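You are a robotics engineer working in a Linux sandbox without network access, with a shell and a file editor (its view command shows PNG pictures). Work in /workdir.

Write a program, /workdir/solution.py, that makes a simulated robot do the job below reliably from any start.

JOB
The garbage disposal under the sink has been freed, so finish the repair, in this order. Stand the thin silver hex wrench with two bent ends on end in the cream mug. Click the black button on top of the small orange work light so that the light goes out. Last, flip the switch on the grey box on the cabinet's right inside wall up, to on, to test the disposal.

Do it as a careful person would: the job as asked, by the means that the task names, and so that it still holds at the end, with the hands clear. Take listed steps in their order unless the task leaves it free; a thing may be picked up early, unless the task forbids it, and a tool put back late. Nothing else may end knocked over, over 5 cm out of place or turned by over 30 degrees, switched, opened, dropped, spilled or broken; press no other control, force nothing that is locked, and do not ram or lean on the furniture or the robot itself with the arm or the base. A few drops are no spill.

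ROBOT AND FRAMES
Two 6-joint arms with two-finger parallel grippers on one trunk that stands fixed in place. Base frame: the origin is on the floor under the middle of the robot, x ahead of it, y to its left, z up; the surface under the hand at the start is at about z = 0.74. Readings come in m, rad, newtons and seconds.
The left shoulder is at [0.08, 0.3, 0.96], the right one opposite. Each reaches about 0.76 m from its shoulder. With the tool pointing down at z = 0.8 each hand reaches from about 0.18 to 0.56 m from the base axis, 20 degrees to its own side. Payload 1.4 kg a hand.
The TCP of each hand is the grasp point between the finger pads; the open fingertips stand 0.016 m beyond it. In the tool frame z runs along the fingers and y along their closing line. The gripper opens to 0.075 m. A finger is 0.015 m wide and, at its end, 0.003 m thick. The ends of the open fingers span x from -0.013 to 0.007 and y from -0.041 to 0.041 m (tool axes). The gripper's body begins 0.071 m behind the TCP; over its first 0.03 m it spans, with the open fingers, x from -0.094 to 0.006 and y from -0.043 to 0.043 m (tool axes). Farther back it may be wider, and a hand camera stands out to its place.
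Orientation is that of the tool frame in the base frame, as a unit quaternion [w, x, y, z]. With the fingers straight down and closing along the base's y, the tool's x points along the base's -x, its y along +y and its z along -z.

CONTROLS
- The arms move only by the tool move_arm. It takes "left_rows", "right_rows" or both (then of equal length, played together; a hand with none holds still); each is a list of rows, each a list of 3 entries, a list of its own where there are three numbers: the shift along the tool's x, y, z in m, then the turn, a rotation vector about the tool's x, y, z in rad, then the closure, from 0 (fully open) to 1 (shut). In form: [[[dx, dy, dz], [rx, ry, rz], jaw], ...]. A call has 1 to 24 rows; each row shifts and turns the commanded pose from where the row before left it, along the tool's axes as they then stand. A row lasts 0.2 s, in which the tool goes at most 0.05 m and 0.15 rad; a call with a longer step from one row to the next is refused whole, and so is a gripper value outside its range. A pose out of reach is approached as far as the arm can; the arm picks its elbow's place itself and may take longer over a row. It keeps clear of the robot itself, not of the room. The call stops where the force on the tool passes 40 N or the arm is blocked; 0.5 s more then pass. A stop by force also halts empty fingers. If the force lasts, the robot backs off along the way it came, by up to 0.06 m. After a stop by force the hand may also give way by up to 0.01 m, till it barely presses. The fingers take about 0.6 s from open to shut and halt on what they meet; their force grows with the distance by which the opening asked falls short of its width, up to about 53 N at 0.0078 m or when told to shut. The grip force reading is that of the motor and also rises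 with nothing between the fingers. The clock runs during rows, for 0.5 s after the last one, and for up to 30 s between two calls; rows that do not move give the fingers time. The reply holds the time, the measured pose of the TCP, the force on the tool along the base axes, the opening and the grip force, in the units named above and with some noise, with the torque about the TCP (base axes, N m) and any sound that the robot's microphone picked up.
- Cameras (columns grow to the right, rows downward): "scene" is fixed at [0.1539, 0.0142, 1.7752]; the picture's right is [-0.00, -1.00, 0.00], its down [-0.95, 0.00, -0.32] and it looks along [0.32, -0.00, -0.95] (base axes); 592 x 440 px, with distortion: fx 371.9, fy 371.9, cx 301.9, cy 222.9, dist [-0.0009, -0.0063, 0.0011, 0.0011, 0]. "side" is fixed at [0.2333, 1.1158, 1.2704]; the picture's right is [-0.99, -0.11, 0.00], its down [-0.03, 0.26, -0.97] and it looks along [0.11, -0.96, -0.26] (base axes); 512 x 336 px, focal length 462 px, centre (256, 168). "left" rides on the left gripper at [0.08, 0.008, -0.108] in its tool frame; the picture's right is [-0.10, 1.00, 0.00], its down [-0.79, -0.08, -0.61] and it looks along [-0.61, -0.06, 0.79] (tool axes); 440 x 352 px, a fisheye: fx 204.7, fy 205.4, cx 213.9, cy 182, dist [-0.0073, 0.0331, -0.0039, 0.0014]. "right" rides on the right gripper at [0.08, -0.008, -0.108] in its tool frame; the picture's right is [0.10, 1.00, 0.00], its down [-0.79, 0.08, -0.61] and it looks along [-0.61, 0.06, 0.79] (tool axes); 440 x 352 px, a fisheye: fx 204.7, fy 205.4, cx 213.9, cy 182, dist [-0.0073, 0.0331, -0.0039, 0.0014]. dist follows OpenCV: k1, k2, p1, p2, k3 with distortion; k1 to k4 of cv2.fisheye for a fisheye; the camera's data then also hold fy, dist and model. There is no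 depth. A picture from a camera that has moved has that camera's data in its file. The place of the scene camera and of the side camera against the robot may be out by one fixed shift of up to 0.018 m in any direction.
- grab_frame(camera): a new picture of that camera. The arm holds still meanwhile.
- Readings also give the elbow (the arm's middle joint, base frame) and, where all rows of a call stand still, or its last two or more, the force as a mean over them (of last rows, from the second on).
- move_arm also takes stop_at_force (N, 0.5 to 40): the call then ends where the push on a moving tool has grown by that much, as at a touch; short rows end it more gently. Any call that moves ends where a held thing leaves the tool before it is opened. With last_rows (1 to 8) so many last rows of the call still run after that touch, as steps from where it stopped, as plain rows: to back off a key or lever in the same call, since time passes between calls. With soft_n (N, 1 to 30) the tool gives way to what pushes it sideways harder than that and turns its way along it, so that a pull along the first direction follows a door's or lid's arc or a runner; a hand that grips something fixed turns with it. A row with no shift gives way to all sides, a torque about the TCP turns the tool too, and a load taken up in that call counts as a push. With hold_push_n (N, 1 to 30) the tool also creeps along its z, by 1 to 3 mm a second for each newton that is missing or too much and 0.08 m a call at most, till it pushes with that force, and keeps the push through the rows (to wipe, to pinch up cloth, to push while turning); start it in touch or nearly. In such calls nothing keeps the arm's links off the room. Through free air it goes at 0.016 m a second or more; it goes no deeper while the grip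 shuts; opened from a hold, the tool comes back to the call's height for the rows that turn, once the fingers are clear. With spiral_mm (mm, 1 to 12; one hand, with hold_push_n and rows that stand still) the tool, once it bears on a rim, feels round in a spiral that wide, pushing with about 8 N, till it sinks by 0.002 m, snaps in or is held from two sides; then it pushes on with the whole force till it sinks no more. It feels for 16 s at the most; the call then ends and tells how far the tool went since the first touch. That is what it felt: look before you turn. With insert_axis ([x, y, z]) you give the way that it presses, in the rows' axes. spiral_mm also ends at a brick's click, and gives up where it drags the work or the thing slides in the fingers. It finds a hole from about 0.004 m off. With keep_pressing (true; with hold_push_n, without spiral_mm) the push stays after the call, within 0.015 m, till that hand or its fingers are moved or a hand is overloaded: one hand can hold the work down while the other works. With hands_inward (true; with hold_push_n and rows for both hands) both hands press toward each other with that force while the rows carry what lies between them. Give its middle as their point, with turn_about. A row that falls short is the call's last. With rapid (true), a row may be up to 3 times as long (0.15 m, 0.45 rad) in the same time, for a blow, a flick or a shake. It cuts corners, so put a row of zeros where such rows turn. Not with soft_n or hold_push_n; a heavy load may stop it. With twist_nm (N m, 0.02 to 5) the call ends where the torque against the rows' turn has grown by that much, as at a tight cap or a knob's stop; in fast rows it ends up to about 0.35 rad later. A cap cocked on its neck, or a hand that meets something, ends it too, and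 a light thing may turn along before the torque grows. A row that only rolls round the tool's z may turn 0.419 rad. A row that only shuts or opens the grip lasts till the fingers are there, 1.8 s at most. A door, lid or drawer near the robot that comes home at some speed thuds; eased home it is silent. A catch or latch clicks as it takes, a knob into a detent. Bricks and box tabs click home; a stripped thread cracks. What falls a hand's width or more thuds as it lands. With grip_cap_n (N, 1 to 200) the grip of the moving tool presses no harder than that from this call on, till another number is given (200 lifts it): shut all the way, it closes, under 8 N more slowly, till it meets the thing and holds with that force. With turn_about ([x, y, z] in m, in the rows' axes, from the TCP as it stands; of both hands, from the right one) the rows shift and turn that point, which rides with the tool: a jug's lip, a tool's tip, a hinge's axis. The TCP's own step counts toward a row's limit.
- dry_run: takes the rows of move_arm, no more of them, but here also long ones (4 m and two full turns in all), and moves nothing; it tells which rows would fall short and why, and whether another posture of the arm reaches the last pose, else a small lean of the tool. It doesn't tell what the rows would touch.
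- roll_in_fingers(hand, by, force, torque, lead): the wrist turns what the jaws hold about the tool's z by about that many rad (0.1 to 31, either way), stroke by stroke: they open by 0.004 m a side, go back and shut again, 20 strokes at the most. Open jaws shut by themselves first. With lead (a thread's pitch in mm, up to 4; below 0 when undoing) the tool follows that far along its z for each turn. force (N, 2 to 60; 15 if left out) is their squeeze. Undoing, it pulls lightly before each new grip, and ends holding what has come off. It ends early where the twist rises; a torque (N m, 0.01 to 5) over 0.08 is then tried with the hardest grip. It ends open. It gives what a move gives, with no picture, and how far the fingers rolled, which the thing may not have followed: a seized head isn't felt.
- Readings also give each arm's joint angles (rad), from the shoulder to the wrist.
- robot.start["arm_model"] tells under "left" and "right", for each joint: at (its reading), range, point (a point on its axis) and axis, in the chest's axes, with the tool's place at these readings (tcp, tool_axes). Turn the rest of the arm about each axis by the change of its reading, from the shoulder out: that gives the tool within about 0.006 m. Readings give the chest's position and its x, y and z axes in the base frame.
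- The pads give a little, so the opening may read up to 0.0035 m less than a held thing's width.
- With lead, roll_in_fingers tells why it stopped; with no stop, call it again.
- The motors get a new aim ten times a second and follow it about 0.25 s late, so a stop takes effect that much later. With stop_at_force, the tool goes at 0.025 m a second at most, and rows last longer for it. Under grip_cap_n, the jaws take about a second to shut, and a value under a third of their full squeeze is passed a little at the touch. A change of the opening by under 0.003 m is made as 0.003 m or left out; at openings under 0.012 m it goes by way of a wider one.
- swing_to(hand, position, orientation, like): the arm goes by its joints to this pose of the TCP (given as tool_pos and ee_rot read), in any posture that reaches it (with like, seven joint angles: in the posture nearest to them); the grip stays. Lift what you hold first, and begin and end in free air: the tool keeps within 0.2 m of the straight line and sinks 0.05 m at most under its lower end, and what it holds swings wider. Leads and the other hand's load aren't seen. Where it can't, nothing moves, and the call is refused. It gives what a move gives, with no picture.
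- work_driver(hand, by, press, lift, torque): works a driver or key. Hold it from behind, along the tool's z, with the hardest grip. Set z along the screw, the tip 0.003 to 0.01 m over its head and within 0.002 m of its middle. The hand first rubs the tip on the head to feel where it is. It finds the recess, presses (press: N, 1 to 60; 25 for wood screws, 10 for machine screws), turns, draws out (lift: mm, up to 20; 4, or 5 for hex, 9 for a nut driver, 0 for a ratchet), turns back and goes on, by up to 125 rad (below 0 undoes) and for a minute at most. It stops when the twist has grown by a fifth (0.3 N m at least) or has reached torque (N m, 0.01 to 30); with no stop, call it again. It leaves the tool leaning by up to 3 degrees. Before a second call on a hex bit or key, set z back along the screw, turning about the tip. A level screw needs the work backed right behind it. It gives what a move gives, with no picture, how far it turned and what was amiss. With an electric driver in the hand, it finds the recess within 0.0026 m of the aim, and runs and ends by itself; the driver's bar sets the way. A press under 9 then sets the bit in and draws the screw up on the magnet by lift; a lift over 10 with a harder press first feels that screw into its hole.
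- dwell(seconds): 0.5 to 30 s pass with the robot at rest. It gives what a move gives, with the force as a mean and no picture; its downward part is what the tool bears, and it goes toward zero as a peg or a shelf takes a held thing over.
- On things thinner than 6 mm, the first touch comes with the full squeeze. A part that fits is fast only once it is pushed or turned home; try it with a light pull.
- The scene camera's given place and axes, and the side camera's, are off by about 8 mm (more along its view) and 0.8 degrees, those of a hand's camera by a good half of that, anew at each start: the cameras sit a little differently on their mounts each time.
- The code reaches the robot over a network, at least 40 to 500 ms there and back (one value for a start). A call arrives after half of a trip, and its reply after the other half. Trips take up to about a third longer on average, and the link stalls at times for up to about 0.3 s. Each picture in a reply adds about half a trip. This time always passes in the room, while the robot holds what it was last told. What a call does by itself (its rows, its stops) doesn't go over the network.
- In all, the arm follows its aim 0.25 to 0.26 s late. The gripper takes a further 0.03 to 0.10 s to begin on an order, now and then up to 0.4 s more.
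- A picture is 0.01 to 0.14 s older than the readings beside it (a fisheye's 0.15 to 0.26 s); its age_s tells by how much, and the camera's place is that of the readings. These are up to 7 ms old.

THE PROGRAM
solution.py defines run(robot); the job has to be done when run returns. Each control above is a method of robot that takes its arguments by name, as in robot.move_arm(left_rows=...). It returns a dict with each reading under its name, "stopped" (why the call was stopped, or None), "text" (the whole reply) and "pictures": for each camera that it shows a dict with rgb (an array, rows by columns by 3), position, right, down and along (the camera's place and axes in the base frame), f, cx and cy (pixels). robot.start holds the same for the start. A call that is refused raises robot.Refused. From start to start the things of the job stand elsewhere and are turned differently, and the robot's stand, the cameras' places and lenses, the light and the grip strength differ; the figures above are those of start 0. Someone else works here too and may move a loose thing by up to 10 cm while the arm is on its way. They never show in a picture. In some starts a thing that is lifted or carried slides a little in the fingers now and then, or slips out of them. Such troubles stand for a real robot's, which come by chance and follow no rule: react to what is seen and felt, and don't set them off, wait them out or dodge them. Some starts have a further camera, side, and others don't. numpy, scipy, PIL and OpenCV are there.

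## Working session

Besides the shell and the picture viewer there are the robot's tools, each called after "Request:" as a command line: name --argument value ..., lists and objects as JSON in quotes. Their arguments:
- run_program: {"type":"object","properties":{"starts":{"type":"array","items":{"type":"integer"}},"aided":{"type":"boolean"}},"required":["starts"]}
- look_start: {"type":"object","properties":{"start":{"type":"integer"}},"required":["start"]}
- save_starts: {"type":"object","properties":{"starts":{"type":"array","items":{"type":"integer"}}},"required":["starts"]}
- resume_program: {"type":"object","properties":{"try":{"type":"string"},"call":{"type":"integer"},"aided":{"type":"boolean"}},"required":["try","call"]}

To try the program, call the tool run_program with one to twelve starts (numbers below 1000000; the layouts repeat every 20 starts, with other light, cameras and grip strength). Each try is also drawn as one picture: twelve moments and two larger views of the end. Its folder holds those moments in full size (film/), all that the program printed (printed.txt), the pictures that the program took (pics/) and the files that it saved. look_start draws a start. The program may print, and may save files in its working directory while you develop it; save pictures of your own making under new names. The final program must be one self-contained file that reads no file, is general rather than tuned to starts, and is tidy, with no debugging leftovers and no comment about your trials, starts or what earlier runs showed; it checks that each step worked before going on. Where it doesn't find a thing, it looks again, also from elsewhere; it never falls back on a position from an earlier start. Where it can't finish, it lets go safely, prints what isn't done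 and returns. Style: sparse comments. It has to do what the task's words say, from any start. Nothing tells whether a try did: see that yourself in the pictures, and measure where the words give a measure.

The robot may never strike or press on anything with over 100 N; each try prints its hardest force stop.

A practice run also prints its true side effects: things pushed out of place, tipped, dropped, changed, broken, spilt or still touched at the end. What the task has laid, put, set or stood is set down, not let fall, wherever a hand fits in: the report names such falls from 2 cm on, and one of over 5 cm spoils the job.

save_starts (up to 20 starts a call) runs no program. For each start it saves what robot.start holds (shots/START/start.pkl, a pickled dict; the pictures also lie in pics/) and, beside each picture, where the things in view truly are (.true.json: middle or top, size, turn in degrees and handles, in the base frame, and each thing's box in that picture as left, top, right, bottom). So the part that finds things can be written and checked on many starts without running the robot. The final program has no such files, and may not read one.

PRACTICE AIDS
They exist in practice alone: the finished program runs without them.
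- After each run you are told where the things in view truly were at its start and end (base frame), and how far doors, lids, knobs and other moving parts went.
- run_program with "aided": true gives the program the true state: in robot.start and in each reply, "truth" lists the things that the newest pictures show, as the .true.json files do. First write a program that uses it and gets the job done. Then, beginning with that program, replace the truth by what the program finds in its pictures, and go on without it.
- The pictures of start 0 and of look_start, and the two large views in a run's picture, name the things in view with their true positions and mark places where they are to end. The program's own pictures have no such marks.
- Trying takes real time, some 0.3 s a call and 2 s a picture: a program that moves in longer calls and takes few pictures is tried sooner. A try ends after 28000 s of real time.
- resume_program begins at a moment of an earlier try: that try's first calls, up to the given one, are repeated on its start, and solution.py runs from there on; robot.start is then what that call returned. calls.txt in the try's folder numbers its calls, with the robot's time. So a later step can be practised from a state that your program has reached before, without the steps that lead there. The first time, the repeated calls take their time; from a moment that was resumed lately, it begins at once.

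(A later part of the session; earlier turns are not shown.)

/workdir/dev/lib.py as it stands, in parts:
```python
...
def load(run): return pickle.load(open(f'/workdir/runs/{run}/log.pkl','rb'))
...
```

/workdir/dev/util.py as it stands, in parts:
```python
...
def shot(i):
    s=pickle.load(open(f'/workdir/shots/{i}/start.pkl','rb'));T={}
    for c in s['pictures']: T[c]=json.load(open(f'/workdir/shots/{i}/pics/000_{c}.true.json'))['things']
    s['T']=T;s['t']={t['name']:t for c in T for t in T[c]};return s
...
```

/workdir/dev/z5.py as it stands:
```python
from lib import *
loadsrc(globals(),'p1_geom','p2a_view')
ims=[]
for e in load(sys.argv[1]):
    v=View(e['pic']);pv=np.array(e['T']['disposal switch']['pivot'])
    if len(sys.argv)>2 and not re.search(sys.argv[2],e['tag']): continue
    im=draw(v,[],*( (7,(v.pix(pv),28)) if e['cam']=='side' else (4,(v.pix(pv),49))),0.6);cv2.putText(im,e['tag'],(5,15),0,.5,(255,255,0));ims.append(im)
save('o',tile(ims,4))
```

Request:
run_program --starts '[0,1,5,10,15,16]' --aided true

```text
start 0: the program crashed; ended at 5 s after 2 calls; force stops 0; side effects: none; picture: runs/011_start0/film.png
truly, at the start (base frame, m): offset hex wrench middle [0.297, 0.125, 0.743], turned -40.0 degrees; mug middle [0.327, -0.141, 0.787], turned 176.0 degrees; work light button middle [0.378, 0.25, 0.825], slid to -0.0 (shut 0.0, open 0.003); disposal switch middle [0.717, -0.039, 1.034], turned to -25.0 degrees (shut -25.0, open 25.0); work light middle [0.378, 0.25, 0.781], turned -90.0 degrees; radish end middle [0.495, -0.27, 0.751], turned 25.0 degrees; radish end middle [0.483, -0.225, 0.75], turned -5.0 degrees; water pump pliers middle [0.493, 0.179, 0.748], turned -82.0 degrees; radish end middle [0.495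, -0.18, 0.751], turned -35.0 degrees; adjustable spanner middle [0.42, 0.48, 0.748], turned -90.0 degrees; tongs middle [0.595, -0.276, 0.755], turned -90.0 degrees; flat screwdriver middle [0.593, 0.21, 0.755], turned -96.0 degrees; right cabinet door middle [0.607, -0.328, 1.047], turned to 177.0 degrees (shut 0.0, open 178.0); scrubbing brush middle [0.472, -0.54, 0.782], turned -5.0 degrees; carrot end middle [0.513, -0.067, 0.755], turned -90.0 degrees; scrap bowl middle [0.513, -0.05, 0.774], turned -90.0 degrees
truly, at the end (base frame, m): offset hex wrench middle [0.297, 0.125, 0.743], turned -40.0 degrees; mug middle [0.327, -0.141, 0.787], turned 176.0 degrees; work light button middle [0.378, 0.25, 0.825], slid to -0.0 (shut 0.0, open 0.003); disposal switch middle [0.717, -0.039, 1.034], turned to -25.0 degrees (shut -25.0, open 25.0); radish end middle [0.495, -0.27, 0.751], turned 25.0 degrees; radish end middle [0.483, -0.225, 0.75], turned -5.0 degrees; radish end middle [0.495, -0.18, 0.751], turned -35.0 degrees; tongs middle [0.595, -0.276, 0.755], turned -90.0 degrees; right cabinet door middle [0.607, -0.328, 1.047], turned to 177.0 degrees (shut 0.0, open 178.0); scrubbing brush middle [0.472, -0.54, 0.782], turned -5.0 degrees; carrot end middle [0.513, -0.067, 0.755], turned -90.0 degrees; scrap bowl middle [0.513, -0.05, 0.774], turned -90.0 degrees; work light middle [0.378, 0.25, 0.781], turned -90.0 degrees; carrot end middle [0.498, -0.041, 0.755], turned -10.0 degrees; adjustable spanner middle [0.42, 0.48, 0.748], turned -90.0 degrees; carrot end middle [0.528, -0.042, 0.755], turned -50.0 degrees
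truly, parts that move: work light button slides from 0 (shut) to 3 (open) mm: -0 at the start, -0 to -0 on the way, -0 at the end; disposal switch turns from -25 (shut) to 25 (open) degrees: -25 at the start, -25 to -25 on the way, -25 at the end; right cabinet door turns from 0 (shut) to 178 (open) degrees: 177 at the start, 177 to 177 on the way, 177 at the end
left [-24.  25.] 0.01992531667805473 0
eye 0.8794171411112436 [-0.0005  0.0027 -0.0036 -0.0027  0.0004  0.0018]
Traceback (most recent call last):
  File "solution.py", line 708, in run
    try: work(job)
         ~~~~^^^^^
  File "solution.py", line 733, in work
    a.travel(placed(under(0.16),F,RIDGE),0.04);see('sw160',0.04)
    ~~~~~~~~^^^^^^^^^^^^^^^^^^^^^^^^^^^^^^^^^^
  File "solution.py", line 678, in travel
    raise Trouble(f"no clear way for the {self.hand} arm")
<run_path>.Trouble: no clear way for the left arm

start 1: the program crashed; ended at 5 s after 2 calls; force stops 0; side effects: none; picture: runs/011_start1/film.png
truly, at the start (base frame, m): offset hex wrench middle [0.497, -0.179, 0.743], turned -143.0 degrees; mug middle [0.594, -0.28, 0.787], turned -69.0 degrees; work light button middle [0.387, 0.086, 0.825], slid to -0.0 (shut 0.0, open 0.003); disposal switch middle [0.818, 0.197, 1.034], turned to -25.0 degrees (shut -25.0, open 25.0); adjustable spanner middle [0.24, 0.354, 0.748], turned -45.0 degrees; flat screwdriver middle [0.568, 0.21, 0.755], turned -51.0 degrees; work light middle [0.387, 0.086, 0.781], turned -45.0 degrees; water pump pliers middle [0.519, 0.117, 0.748], turned -37.0 degrees; sponge middle [0.138, 0.499, 0.756]; carrot end middle [0.679, -0.035, 0.755], turned 35.0 degrees; scrap bowl middle [0.695, -0.03, 0.774], turned -45.0 degrees;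 carrot end middle [0.707, -0.042, 0.755], turned -45.0 degrees; radish end middle [0.774, -0.135, 0.751], turned 10.0 degrees; carrot end middle [0.699, -0.014, 0.755], turned -5.0 degrees; radish end middle [0.798, -0.175, 0.75], turned 40.0 degrees
truly, at the end (base frame, m): offset hex wrench middle [0.497, -0.179, 0.743], turned -143.0 degrees; mug middle [0.594, -0.28, 0.787], turned -69.0 degrees; work light button middle [0.387, 0.086, 0.825], slid to -0.0 (shut 0.0, open 0.003); disposal switch middle [0.818, 0.197, 1.034], turned to -25.0 degrees (shut -25.0, open 25.0); adjustable spanner middle [0.24, 0.354, 0.748], turned -45.0 degrees; sponge middle [0.138, 0.499, 0.756]; work light middle [0.387, 0.086, 0.781], turned -45.0 degrees; carrot end middle [0.679, -0.035, 0.755], turned 35.0 degrees; scrap bowl middle [0.695, -0.03, 0.774], turned -45.0 degrees; carrot end middle [0.707, -0.042, 0.755], turned -45.0 degrees; flat screwdriver middle [0.568, 0.21, 0.755], turned -51.0 degrees; white bottle cap middle [0.387, 0.818, 1.009], turned -173.0 degrees; radish end middle [0.774, -0.135, 0.751], turned 10.0 degrees; carrot end middle [0.699, -0.014, 0.755], turned -5.0 degrees; radish end middle [0.798, -0.175, 0.75], turned 40.0 degrees; water pump pliers middle [0.519, 0.117, 0.748], turned -37.0 degrees
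truly, parts that move: work light button slides from 0 (shut) to 3 (open) mm: -0 at the start, -0 to -0 on the way, -0 at the end; disposal switch turns from -25 (shut) to 25 (open) degrees: -25 at the start, -25 to -25 on the way, -25 at the end
left [-40.  25.] 0.031210093240544093 0
eye 0.7999430880017825 [ 0.0026  0.0051 -0.0019 -0.0041  0.0008 -0.0025]
Traceback (most recent call last):
  File "solution.py", line 708, in run
    try: work(job)
         ~~~~^^^^^
  File "solution.py", line 733, in work
    a.travel(placed(under(0.16),F,RIDGE),0.04);see('sw160',0.04)
    ~~~~~~~~^^^^^^^^^^^^^^^^^^^^^^^^^^^^^^^^^^
  File "solution.py", line 678, in travel
    raise Trouble(f"no clear way for the {self.hand} arm")
<run_path>.Trouble: no clear way for the left arm

start 5: the program ran to its end; ended at 41 s after 26 calls; force stops 1, the hardest at 40 N; side effects: none; picture: runs/011_start5/film.png
truly, at the start (base frame, m): offset hex wrench middle [0.345, 0.192, 0.743], turned 52.0 degrees; mug middle [0.403, -0.083, 0.787], turned 162.0 degrees; work light button middle [0.435, 0.312, 0.825], slid to -0.0 (shut 0.0, open 0.003); disposal switch middle [0.817, 0.061, 1.034], turned to -25.0 degrees (shut -25.0, open 25.0); work light middle [0.435, 0.312, 0.781], turned -90.0 degrees; water pump pliers middle [0.55, 0.241, 0.748], turned -82.0 degrees; radish end middle [0.552, -0.208, 0.751], turned 25.0 degrees; radish end middle [0.54, -0.163, 0.75], turned -5.0 degrees; scrubbing brush middle [0.572, -0.44, 0.782], turned -5.0 degrees; radish end middle [0.552, -0.118, 0.751], turned -35.0 degrees; flat screwdriver middle [0.65, 0.272, 0.755], turned -96.0 degrees; tongs middle [0.653, -0.214, 0.755], turned -90.0 degrees; adjustable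 spanner middle [0.52, 0.58, 0.748], turned -90.0 degrees; carrot end middle [0.555, 0.021, 0.755], turned -10.0 degrees; scrap bowl middle [0.57, 0.012, 0.774], turned -90.0 degrees; right cabinet door middle [0.707, -0.228, 1.047], turned to 177.0 degrees (shut 0.0, open 178.0)
truly, at the end (base frame, m): offset hex wrench middle [0.345, 0.192, 0.743], turned 52.0 degrees; mug middle [0.403, -0.083, 0.787], turned 162.0 degrees; work light button middle [0.435, 0.312, 0.825], slid to -0.0 (shut 0.0, open 0.003); disposal switch middle [0.817, 0.061, 1.046], turned to 25.0 degrees (shut -25.0, open 25.0); radish end middle [0.552, -0.208, 0.751], turned 25.0 degrees; radish end middle [0.54, -0.163, 0.75], turned -5.0 degrees; scrubbing brush middle [0.572, -0.44, 0.782], turned -5.0 degrees; radish end middle [0.552, -0.118, 0.751], turned -35.0 degrees; scrap bowl middle [0.57, 0.012, 0.774], turned -90.0 degrees; carrot end middle [0.585, 0.02, 0.755], turned -50.0 degrees; carrot end middle [0.57, -0.005, 0.755], turned -90.0 degrees; carrot end middle [0.555, 0.021, 0.755], turned -10.0 degrees; tongs middle [0.653, -0.214, 0.755], turned -90.0 degrees; right cabinet door middle [0.707, -0.228, 1.047], turned to 177.0 degrees (shut 0.0, open 178.0); flat screwdriver middle [0.65, 0.272, 0.755], turned -96.0 degrees; water pump pliers middle [0.55, 0.241, 0.748], turned -82.0 degrees
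truly, parts that move: work light button slides from 0 (shut) to 3 (open) mm: -0 at the start, -0 to -0 on the way, -0 at the end; disposal switch turns from -25 (shut) to 25 (open) degrees: -25 at the start, -25 to 25 on the way, 25 at the end; right cabinet door turns from 0 (shut) to 178 (open) degrees: 177 at the start, 177 to 177 on the way, 177 at the end; tank temperature dial turns from -70 (shut) to 70 (open) degrees: 0 at the start, 0 to 0 on the way, 0 at the end
left [-20.  12.] 0.01923501192549145 0.004
eye 0.8524802212417708 [-0.0023  0.0018 -0.0055 -0.0036 -0.0006  0.0012]
sw160 off [ 2.9 -1.7 -0.4] 0.68 ridge [-154.5   61.1   -5.8]
sw50 off [ 1.3 -1.4 -0.7] 0.67 ridge [-46.5  17.9  -2.6]
sw22 off [ 1.6 -0.6  0. ] 0.67 ridge [-21.    6.2  -2.5]
   err [ 4.3 -0.6 19.4] 4 bend 0.05
sw0 off [-1.3  0.4 -9.9] 0.67 ridge [ -1.3  -0.2 -12.3]
   stop stopped in row 5 (left hand): the force on the tool passed its limit at 40 N (the readings
    heard: click
push 15 moved [-5.2  0.8 38.8] lever 25.0
RESULT 25.0

start 10: the program crashed; ended at 1 s after 1 calls; force stops 0; side effects: none; picture: runs/011_start10/film.png
truly, at the start (base frame, m): offset hex wrench middle [0.563, -0.024, 0.743], turned 47.0 degrees; mug middle [0.343, -0.088, 0.787], turned -5.0 degrees; work light button middle [0.673, 0.058, 0.825], slid to -0.0 (shut 0.0, open 0.003); disposal switch middle [0.762, -0.393, 1.034], turned to -25.0 degrees (shut -25.0, open 25.0); radish end middle [0.412, -0.352, 0.75], turned -50.0 degrees; radish end middle [0.452, -0.329, 0.751], turned -80.0 degrees; radish end middle [0.388, -0.392, 0.751], turned -20.0 degrees; carrot end middle [0.544, -0.262, 0.755], turned -135.0 degrees; scrap bowl middle [0.556, -0.25, 0.774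], turned -135.0 degrees; carrot end middle [0.552, -0.233, 0.755], turned -55.0 degrees; tongs middle [0.455, -0.468, 0.755], turned -135.0 degrees; carrot end middle [0.573, -0.254, 0.755], turned -95.0 degrees; right cabinet door middle [0.48, -0.52, 1.047], turned to 177.0 degrees (shut 0.0, open 178.0); scrubbing brush middle [0.235, -0.574, 0.782], turned -50.0 degrees; work light middle [0.673, 0.058, 0.781], turned -135.0 degrees; water pump pliers middle [0.704, -0.073, 0.748], turned -127.0 degrees
truly, at the end (base frame, m): offset hex wrench middle [0.563, -0.024, 0.743], turned 47.0 degrees; mug middle [0.343, -0.088, 0.787], turned -5.0 degrees; work light button middle [0.673, 0.058, 0.825], slid to -0.0 (shut 0.0, open 0.003); disposal switch middle [0.762, -0.393, 1.034], turned to -25.0 degrees (shut -25.0, open 25.0); radish end middle [0.412, -0.352, 0.75], turned -50.0 degrees; radish end middle [0.452, -0.329, 0.751], turned -80.0 degrees; radish end middle [0.388, -0.392, 0.751], turned -20.0 degrees; carrot end middle [0.544, -0.262, 0.755], turned -135.0 degrees; scrap bowl middle [0.556, -0.25, 0.774], turned -135.0 degrees; carrot end middle [0.552, -0.233, 0.755], turned -55.0 degrees; tongs middle [0.455, -0.468, 0.755], turned -135.0 degrees; carrot end middle [0.573, -0.254, 0.755], turned -95.0 degrees; right cabinet door middle [0.48, -0.52, 1.047], turned to 177.0 degrees (shut 0.0, open 178.0); scrubbing brush middle [0.235, -0.574, 0.782], turned -50.0 degrees; work light middle [0.673, 0.058, 0.781], turned -135.0 degrees; water pump pliers middle [0.704, -0.073, 0.748], turned -127.0 degrees
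truly, parts that move: work light button slides from 0 (shut) to 3 (open) mm: -0 at the start, -0 to -0 on the way, -0 at the end; disposal switch turns from -25 (shut) to 25 (open) degrees: -25 at the start, -25 to -25 on the way, -25 at the end; right cabinet door turns from 0 (shut) to 178 (open) degrees: 177 at the start, 177 to 177 on the way, 177 at the end
right [-8. 16.] 0.007690420980485103 0
eye 0.8463100456961947 [ 0.0012 -0.001  -0.0078 -0.0004  0.0011  0.0026]
Traceback (most recent call last):
  File "solution.py", line 708, in run
    try: work(job)
         ~~~~^^^^^
  File "solution.py", line 725, in work
    a.shift(0.08*UP);a.travel(rest_pose(h))
    ~~~~~~~^^^^^^^^^
  File "solution.py", line 657, in shift
    return self.play([(self.p + by, self.frame)], **options)
           ~~~~~~~~~^^^^^^^^^^^^^^^^^^^^^^^^^^^^^^^^^^^^^^^^
  File "solution.py", line 642, in play
    stopped = self.job.call("move_arm", **{f"{self.hand}_rows": rows}, **options)["stopped"]
              ~~~~~~~~~~~~~^^^^^^^^^^^^^^^^^^^^^^^^^^^^^^^^^^^^^^^^^^^^^^^^^^^^^^
  File "solution.py", line 696, in call
    r=getattr(self.robot,name)(**kw); self.last.update(r); self.note(r,name)
Refused: -0.0013333333333334085 is not a number from 0 to 1

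start 15: the program ran to its end; ended at 114 s after 57 calls; force stops 2, the hardest at 58 N; side effects: none; picture: runs/011_start15/film.png
truly, at the start (base frame, m): offset hex wrench middle [0.279, 0.23, 0.743], turned -4.0 degrees; mug middle [0.281, -0.102, 0.787], turned -58.0 degrees; work light button middle [0.357, 0.35, 0.825], slid to -0.0 (shut 0.0, open 0.003); disposal switch middle [0.817, 0.061, 1.034], turned to -25.0 degrees (shut -25.0, open 25.0); work light middle [0.357, 0.35, 0.781], turned -90.0 degrees; water pump pliers middle [0.472, 0.279, 0.748], turned -82.0 degrees; radish end middle [0.474, -0.17, 0.751], turned 25.0 degrees; flat screwdriver middle [0.572, 0.31, 0.755], turned -96.0 degrees; radish end middle [0.462, -0.125, 0.75], turned -5.0 degrees; scrubbing brush middle [0.572, -0.44, 0.782], turned -5.0 degrees; tongs middle [0.575, -0.176, 0.755], turned -90.0 degrees; radish end middle [0.474, -0.08, 0.751], turned -35.0 degrees; carrot end middle [0.477, 0.059, 0.755], turned -10.0 degrees; scrap bowl middle [0.492, 0.05, 0.774], turned -90.0 degrees; carrot end middle [0.507, 0.058, 0.755], turned -50.0 degrees; carrot end middle [0.492, 0.033, 0.755], turned -90.0 degrees
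truly, at the end (base frame, m): offset hex wrench middle [0.279, 0.23, 0.743], turned -4.0 degrees; mug middle [0.281, -0.102, 0.787], turned -58.0 degrees; work light button middle [0.357, 0.35, 0.825], slid to -0.0 (shut 0.0, open 0.003); disposal switch middle [0.817, 0.061, 1.034], turned to -25.0 degrees (shut -25.0, open 25.0); radish end middle [0.474, -0.17, 0.751], turned 25.0 degrees; carrot end middle [0.507, 0.058, 0.755], turned -50.0 degrees; radish end middle [0.462, -0.125, 0.75], turned -5.0 degrees; scrap bowl middle [0.492, 0.05, 0.774], turned -90.0 degrees; carrot end middle [0.492, 0.033, 0.755], turned -90.0 degrees; scrubbing brush middle [0.572, -0.44, 0.782], turned -5.0 degrees; carrot end middle [0.477, 0.059, 0.755], turned -10.0 degrees; tongs middle [0.575, -0.176, 0.755], turned -90.0 degrees; flat screwdriver middle [0.572, 0.31, 0.755], turned -96.0 degrees; radish end middle [0.474, -0.08, 0.751], turned -35.0 degrees; water pump pliers middle [0.472, 0.279, 0.748], turned -82.0 degrees; right cabinet door middle [0.707, -0.228, 1.047], turned to 177.0 degrees (shut 0.0, open 178.0)
truly, parts that move: work light button slides from 0 (shut) to 3 (open) mm: -0 at the start, -0 to -0 on the way, -0 at the end; disposal switch turns from -25 (shut) to 25 (open) degrees: -25 at the start, -25 to -24.9 on the way, -25 at the end; right cabinet door turns from 0 (shut) to 178 (open) degrees: 177 at the start, 177 to 177 on the way, 177 at the end; tank temperature dial turns from -70 (shut) to 70 (open) degrees: 0 at the start, 0 to 0 on the way, 0 at the end
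left [-20.  12.] 0.01923501192549145 0.004
eye 0.8728360754167901 [ 0.0019  0.0026  0.004  -0.0015  0.0015 -0.002 ]
sw160 off [ 5.7 -4.8 -7.9] 0.71 ridge [-155.8   61.8   -3.1]
sw50 off [ 4.4 -2.3 -4.6] 0.69 ridge [-45.7  13.   -6.1]
sw22 off [ 4.1 -0.  -4.3] 0.7 ridge [-19.5   4.7  -3.1]
   stop stopped in row 2 (left hand): the force on the tool passed its limit at 40 N (the readings
   err [ 6.7 -3.7  1.6] 4 bend 0.07
sw0 off [2.9 4.9 1. ] 0.74 ridge [-4.6 -1.5 -9.2]
   stop stopped in row 6 (left hand): the force on the tool passed its limit at 58 N (the readings
push 15 moved [-3.2 -2.7 25.7] lever -25.0
RESULT -25.0
   stop stopped in row 24 (left hand): the arm was blocked; the commanded pose is now the measured
   stop stopped in row 6 (left hand): the arm was blocked; the commanded pose is now the measured 
sw50 off [ 9.3 -0.7  6.6] 0.71 ridge [-11.    7.4 -66.7]
   stop stopped in row 15 (left hand): the arm was blocked; the commanded pose is now the measured
    left hand out of reach, approached as far as the arm can: row 6 (row 6: joint 3 at its end (1 is at the shoulder); short by 0.004 m and 0.0 rad)
sw22 off [ 2.1 -1.1 -1.3] 0.68 ridge [ -2.8   7.1 -30.5]
    left hand out of reach, approached as far as the arm can: row 3 (row 3: joint 3 at its end (1 is at the shoulder); short by 0.004 m and 0.0 rad)
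    left hand out of reach, approached as far as the arm can: row 3 (row 3: joint 3 at its end (1 is at the shoulder); short by 0.005 m and 0.0 rad)
    left hand out of reach, approached as far as the arm can: row 2 (row 2: joint 3 at its end (1 is at the shoulder); short by 0.004 m and 0.0 rad)
    left hand out of reach, approached as far as the arm can: row 2 (row 2: joint 3 at its end (1 is at the shoulder); short by 0.004 m and 0.0 rad)
    left hand out of reach, approached as far as the arm can: row 2 (row 2: joint 3 at its end (1 is at the shoulder); short by 0.005 m and 0.0 rad)
   err [ 4.5 -5.1 20.7] 4 bend -0.13
sw0 off [ 2.4 -0.6 -1.7] 0.73 ridge [ -2.6   4.4 -25.3]
    left hand out of reach, approached as far as the arm can: row 2 (row 2: the arm is stretched; short by 0.024 m and 0.07 rad)
push 21 moved [-0.5  0.4 25. ] lever -25.0
RESULT -25.0

start 16: the program crashed; ended at 1 s after 1 calls; force stops 0; side effects: none; picture: runs/011_start16/film.png
truly, at the start (base frame, m): offset hex wrench middle [0.51, 0.006, 0.743], turned 150.0 degrees; mug middle [0.29, -0.175, 0.787], turned -67.0 degrees; work light button middle [0.611, 0.096, 0.825], slid to -0.0 (shut 0.0, open 0.003); disposal switch middle [0.762, -0.464, 1.034], turned to -25.0 degrees (shut -25.0, open 25.0); radish end middle [0.39, -0.291, 0.751], turned -80.0 degrees; radish end middle [0.349, -0.314, 0.75], turned -50.0 degrees; radish end middle [0.326, -0.354, 0.751], turned -20.0 degrees; carrot end middle [0.482, -0.223, 0.755], turned -135.0 degrees; scrap bowl middle [0.494, -0.211, 0.774], turned -135.0 degrees; tongs middle [0.393, -0.43, 0.755], turned -135.0 degrees; carrot end middle [0.49, -0.195, 0.755], turned -55.0 degrees; carrot end middle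 [0.511, -0.216, 0.755], turned -95.0 degrees; work light middle [0.611, 0.096, 0.781], turned -135.0 degrees; right cabinet door middle [0.48, -0.59, 1.047], turned to 177.0 degrees (shut 0.0, open 178.0); water pump pliers middle [0.642, -0.035, 0.748], turned -127.0 degrees; scrubbing brush middle [0.235, -0.644, 0.782], turned -50.0 degrees
truly, at the end (base frame, m): offset hex wrench middle [0.51, 0.006, 0.743], turned 150.0 degrees; mug middle [0.29, -0.175, 0.787], turned -67.0 degrees; work light button middle [0.611, 0.096, 0.825], slid to -0.0 (shut 0.0, open 0.003); disposal switch middle [0.762, -0.464, 1.034], turned to -25.0 degrees (shut -25.0, open 25.0); radish end middle [0.39, -0.291, 0.751], turned -80.0 degrees; radish end middle [0.349, -0.314, 0.75], turned -50.0 degrees; radish end middle [0.326, -0.354, 0.751], turned -20.0 degrees; carrot end middle [0.482, -0.223, 0.755], turned -135.0 degrees; scrap bowl middle [0.494, -0.211, 0.774], turned -135.0 degrees; tongs middle [0.393, -0.43, 0.755], turned -135.0 degrees; carrot end middle [0.49, -0.195, 0.755], turned -55.0 degrees; carrot end middle [0.511, -0.216, 0.755], turned -95.0 degrees; work light middle [0.611, 0.096, 0.781], turned -135.0 degrees; right cabinet door middle [0.48, -0.59, 1.047], turned to 177.0 degrees (shut 0.0, open 178.0); water pump pliers middle [0.642, -0.035, 0.748], turned -127.0 degrees; scrubbing brush middle [0.235, -0.644, 0.782], turned -50.0 degrees
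truly, parts that move: work light button slides from 0 (shut) to 3 (open) mm: -0 at the start, -0 to -0 on the way, -0 at the end; disposal switch turns from -25 (shut) to 25 (open) degrees: -25 at the start, -25 to -25 on the way, -25 at the end; right cabinet door turns from 0 (shut) to 178 (open) degrees: 177 at the start, 177 to 177 on the way, 177 at the end
right [-8. 20.] 0.007561808458644563 0
eye 0.8738526837094768 [ 0.0014  0.0007  0.0012  0.0002  0.0002 -0.0025]
Traceback (most recent call last):
  File "solution.py", line 708, in run
    try: work(job)
         ~~~~^^^^^
  File "solution.py", line 725, in work
    a.shift(0.08*UP);a.travel(rest_pose(h))
    ~~~~~~~^^^^^^^^^
  File "solution.py", line 657, in shift
    return self.play([(self.p + by, self.frame)], **options)
           ~~~~~~~~~^^^^^^^^^^^^^^^^^^^^^^^^^^^^^^^^^^^^^^^^
  File "solution.py", line 642, in play
    stopped = self.job.call("move_arm", **{f"{self.hand}_rows": rows}, **options)["stopped"]
              ~~~~~~~~~~~~~^^^^^^^^^^^^^^^^^^^^^^^^^^^^^^^^^^^^^^^^^^^^^^^^^^^^^^
  File "solution.py", line 696, in call
    r=getattr(self.robot,name)(**kw); self.last.update(r); self.note(r,name)
Refused: -0.002666666666666817 is not a number from 0 to 1
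```

```bash
cd /workdir/dev; python z5.py 011_start15 'sw0|swup|sw22'; python - <<'E'
from lib import *
s=shot(15);print([(j['range'],j['at']) for j in s['arm_model']['left']['joints']] if 'joints' in s['arm_model']['left'] else s['arm_model']['left'])
for e in load('011_start15'): print(e['tag'],e['cam'],e['last']['clock'],e['last']['left_joint angles'],e['last']['left_wrist_force'])
E
```

```text
{'at': [0.00489, 0.46513, 0.0, 1.62769, 1.04824, 1.56504, -0.00541], 'range': [[-2.58309, 3.01942], [-1.53589, 2.05949], [0.0, 0.0], [0.03491, 3.05433], [-1.53589, 1.53589], [0.03491, 3.10669], [-2.05949, 2.05949]], 'point': [[0.06, 0.3, -0.0409], [0.08, 0.2999, 0.0], [0.08, 0.2999, 0.0], [0.1984, 0.2993, 0.2359], [0.4407, 0.2981, 0.1658], [0.4802, 0.298, 0.0918], [0.4407, 0.298, 0.0565]], 'axis': [[0.0, 0.0, -1.0], [0.0048, 1.0, 0.0], [0.0, 0.0, 0.0], [0.0048, 1.0, 0.0], [0.0048, 1.0, 0.0], [1.0, -0.0048, 0.0004], [-0.0004, 0.0058, 1.0]], 'slides': [False, False, False, False, False, False, False], 'tcp': [0.3968, 0.2977, -0.0746], 'tool_axes': [[-1.0, 0.0102, -0.0004], [0.0102, 0.9999, -0.0058], [0.0004, -0.0058, -1.0]]}
sw160 left 9.4 [0.276, 0.661, 0.0, 1.843, -1.138, 1.511, 0.009] [-5.2, 2.3, 2.0]
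sw50 left 18.3 [0.3, 1.1, 0.0, 1.037, -0.771, 1.522, 0.009] [-8.1, 1.8, 1.2]
sw22 left 23.4 [0.298, 1.264, 0.0, 0.7, -0.604, 1.522, 0.01] [-10.2, 2.5, 0.4]
sw0 left 33.3 [0.293, 1.459, 0.0, 0.314, -0.412, 1.517, 0.014] [-4.5, 0.8, 0.6]
sw0 side 33.3 [0.293, 1.459, 0.0, 0.314, -0.412, 1.517, 0.014] [-4.5, 0.8, 0.6]
swup side 35.4 [0.295, 1.457, 0.0, 0.253, -0.387, 1.501, 0.012] [0.0, 0.1, -0.7]
after left 39.2 [0.293, 1.545, 0.0, 0.106, -0.309, 1.489, 0.012] [26.6, -8.5, 4.4]
sw50 left 80.1 [0.279, 1.585, 0.0, 0.108, -0.183, 1.477, 0.014] [25.1, -6.9, 2.2]
sw22 left 99.5 [0.283, 1.562, 0.0, 0.126, -0.258, 1.491, 0.021] [15.5, -4.0, 1.5]
sw0 left 106.6 [0.29, 1.566, 0.0, 0.113, -0.272, 1.508, 0.016] [19.2, -5.1, -0.5]
sw0 side 106.6 [0.29, 1.566, 0.0, 0.113, -0.272, 1.508, 0.016] [19.2, -5.1, -0.5]
swup side 108.3 [0.29, 1.506, 0.0, 0.199, -0.36, 1.508, 0.023] [-5.5, 2.2, -4.8]
after left 113.9 [0.25, 1.677, 0.0, 0.113, 0.466, 1.393, -0.044] [30.7, -8.7, 9.2]
```

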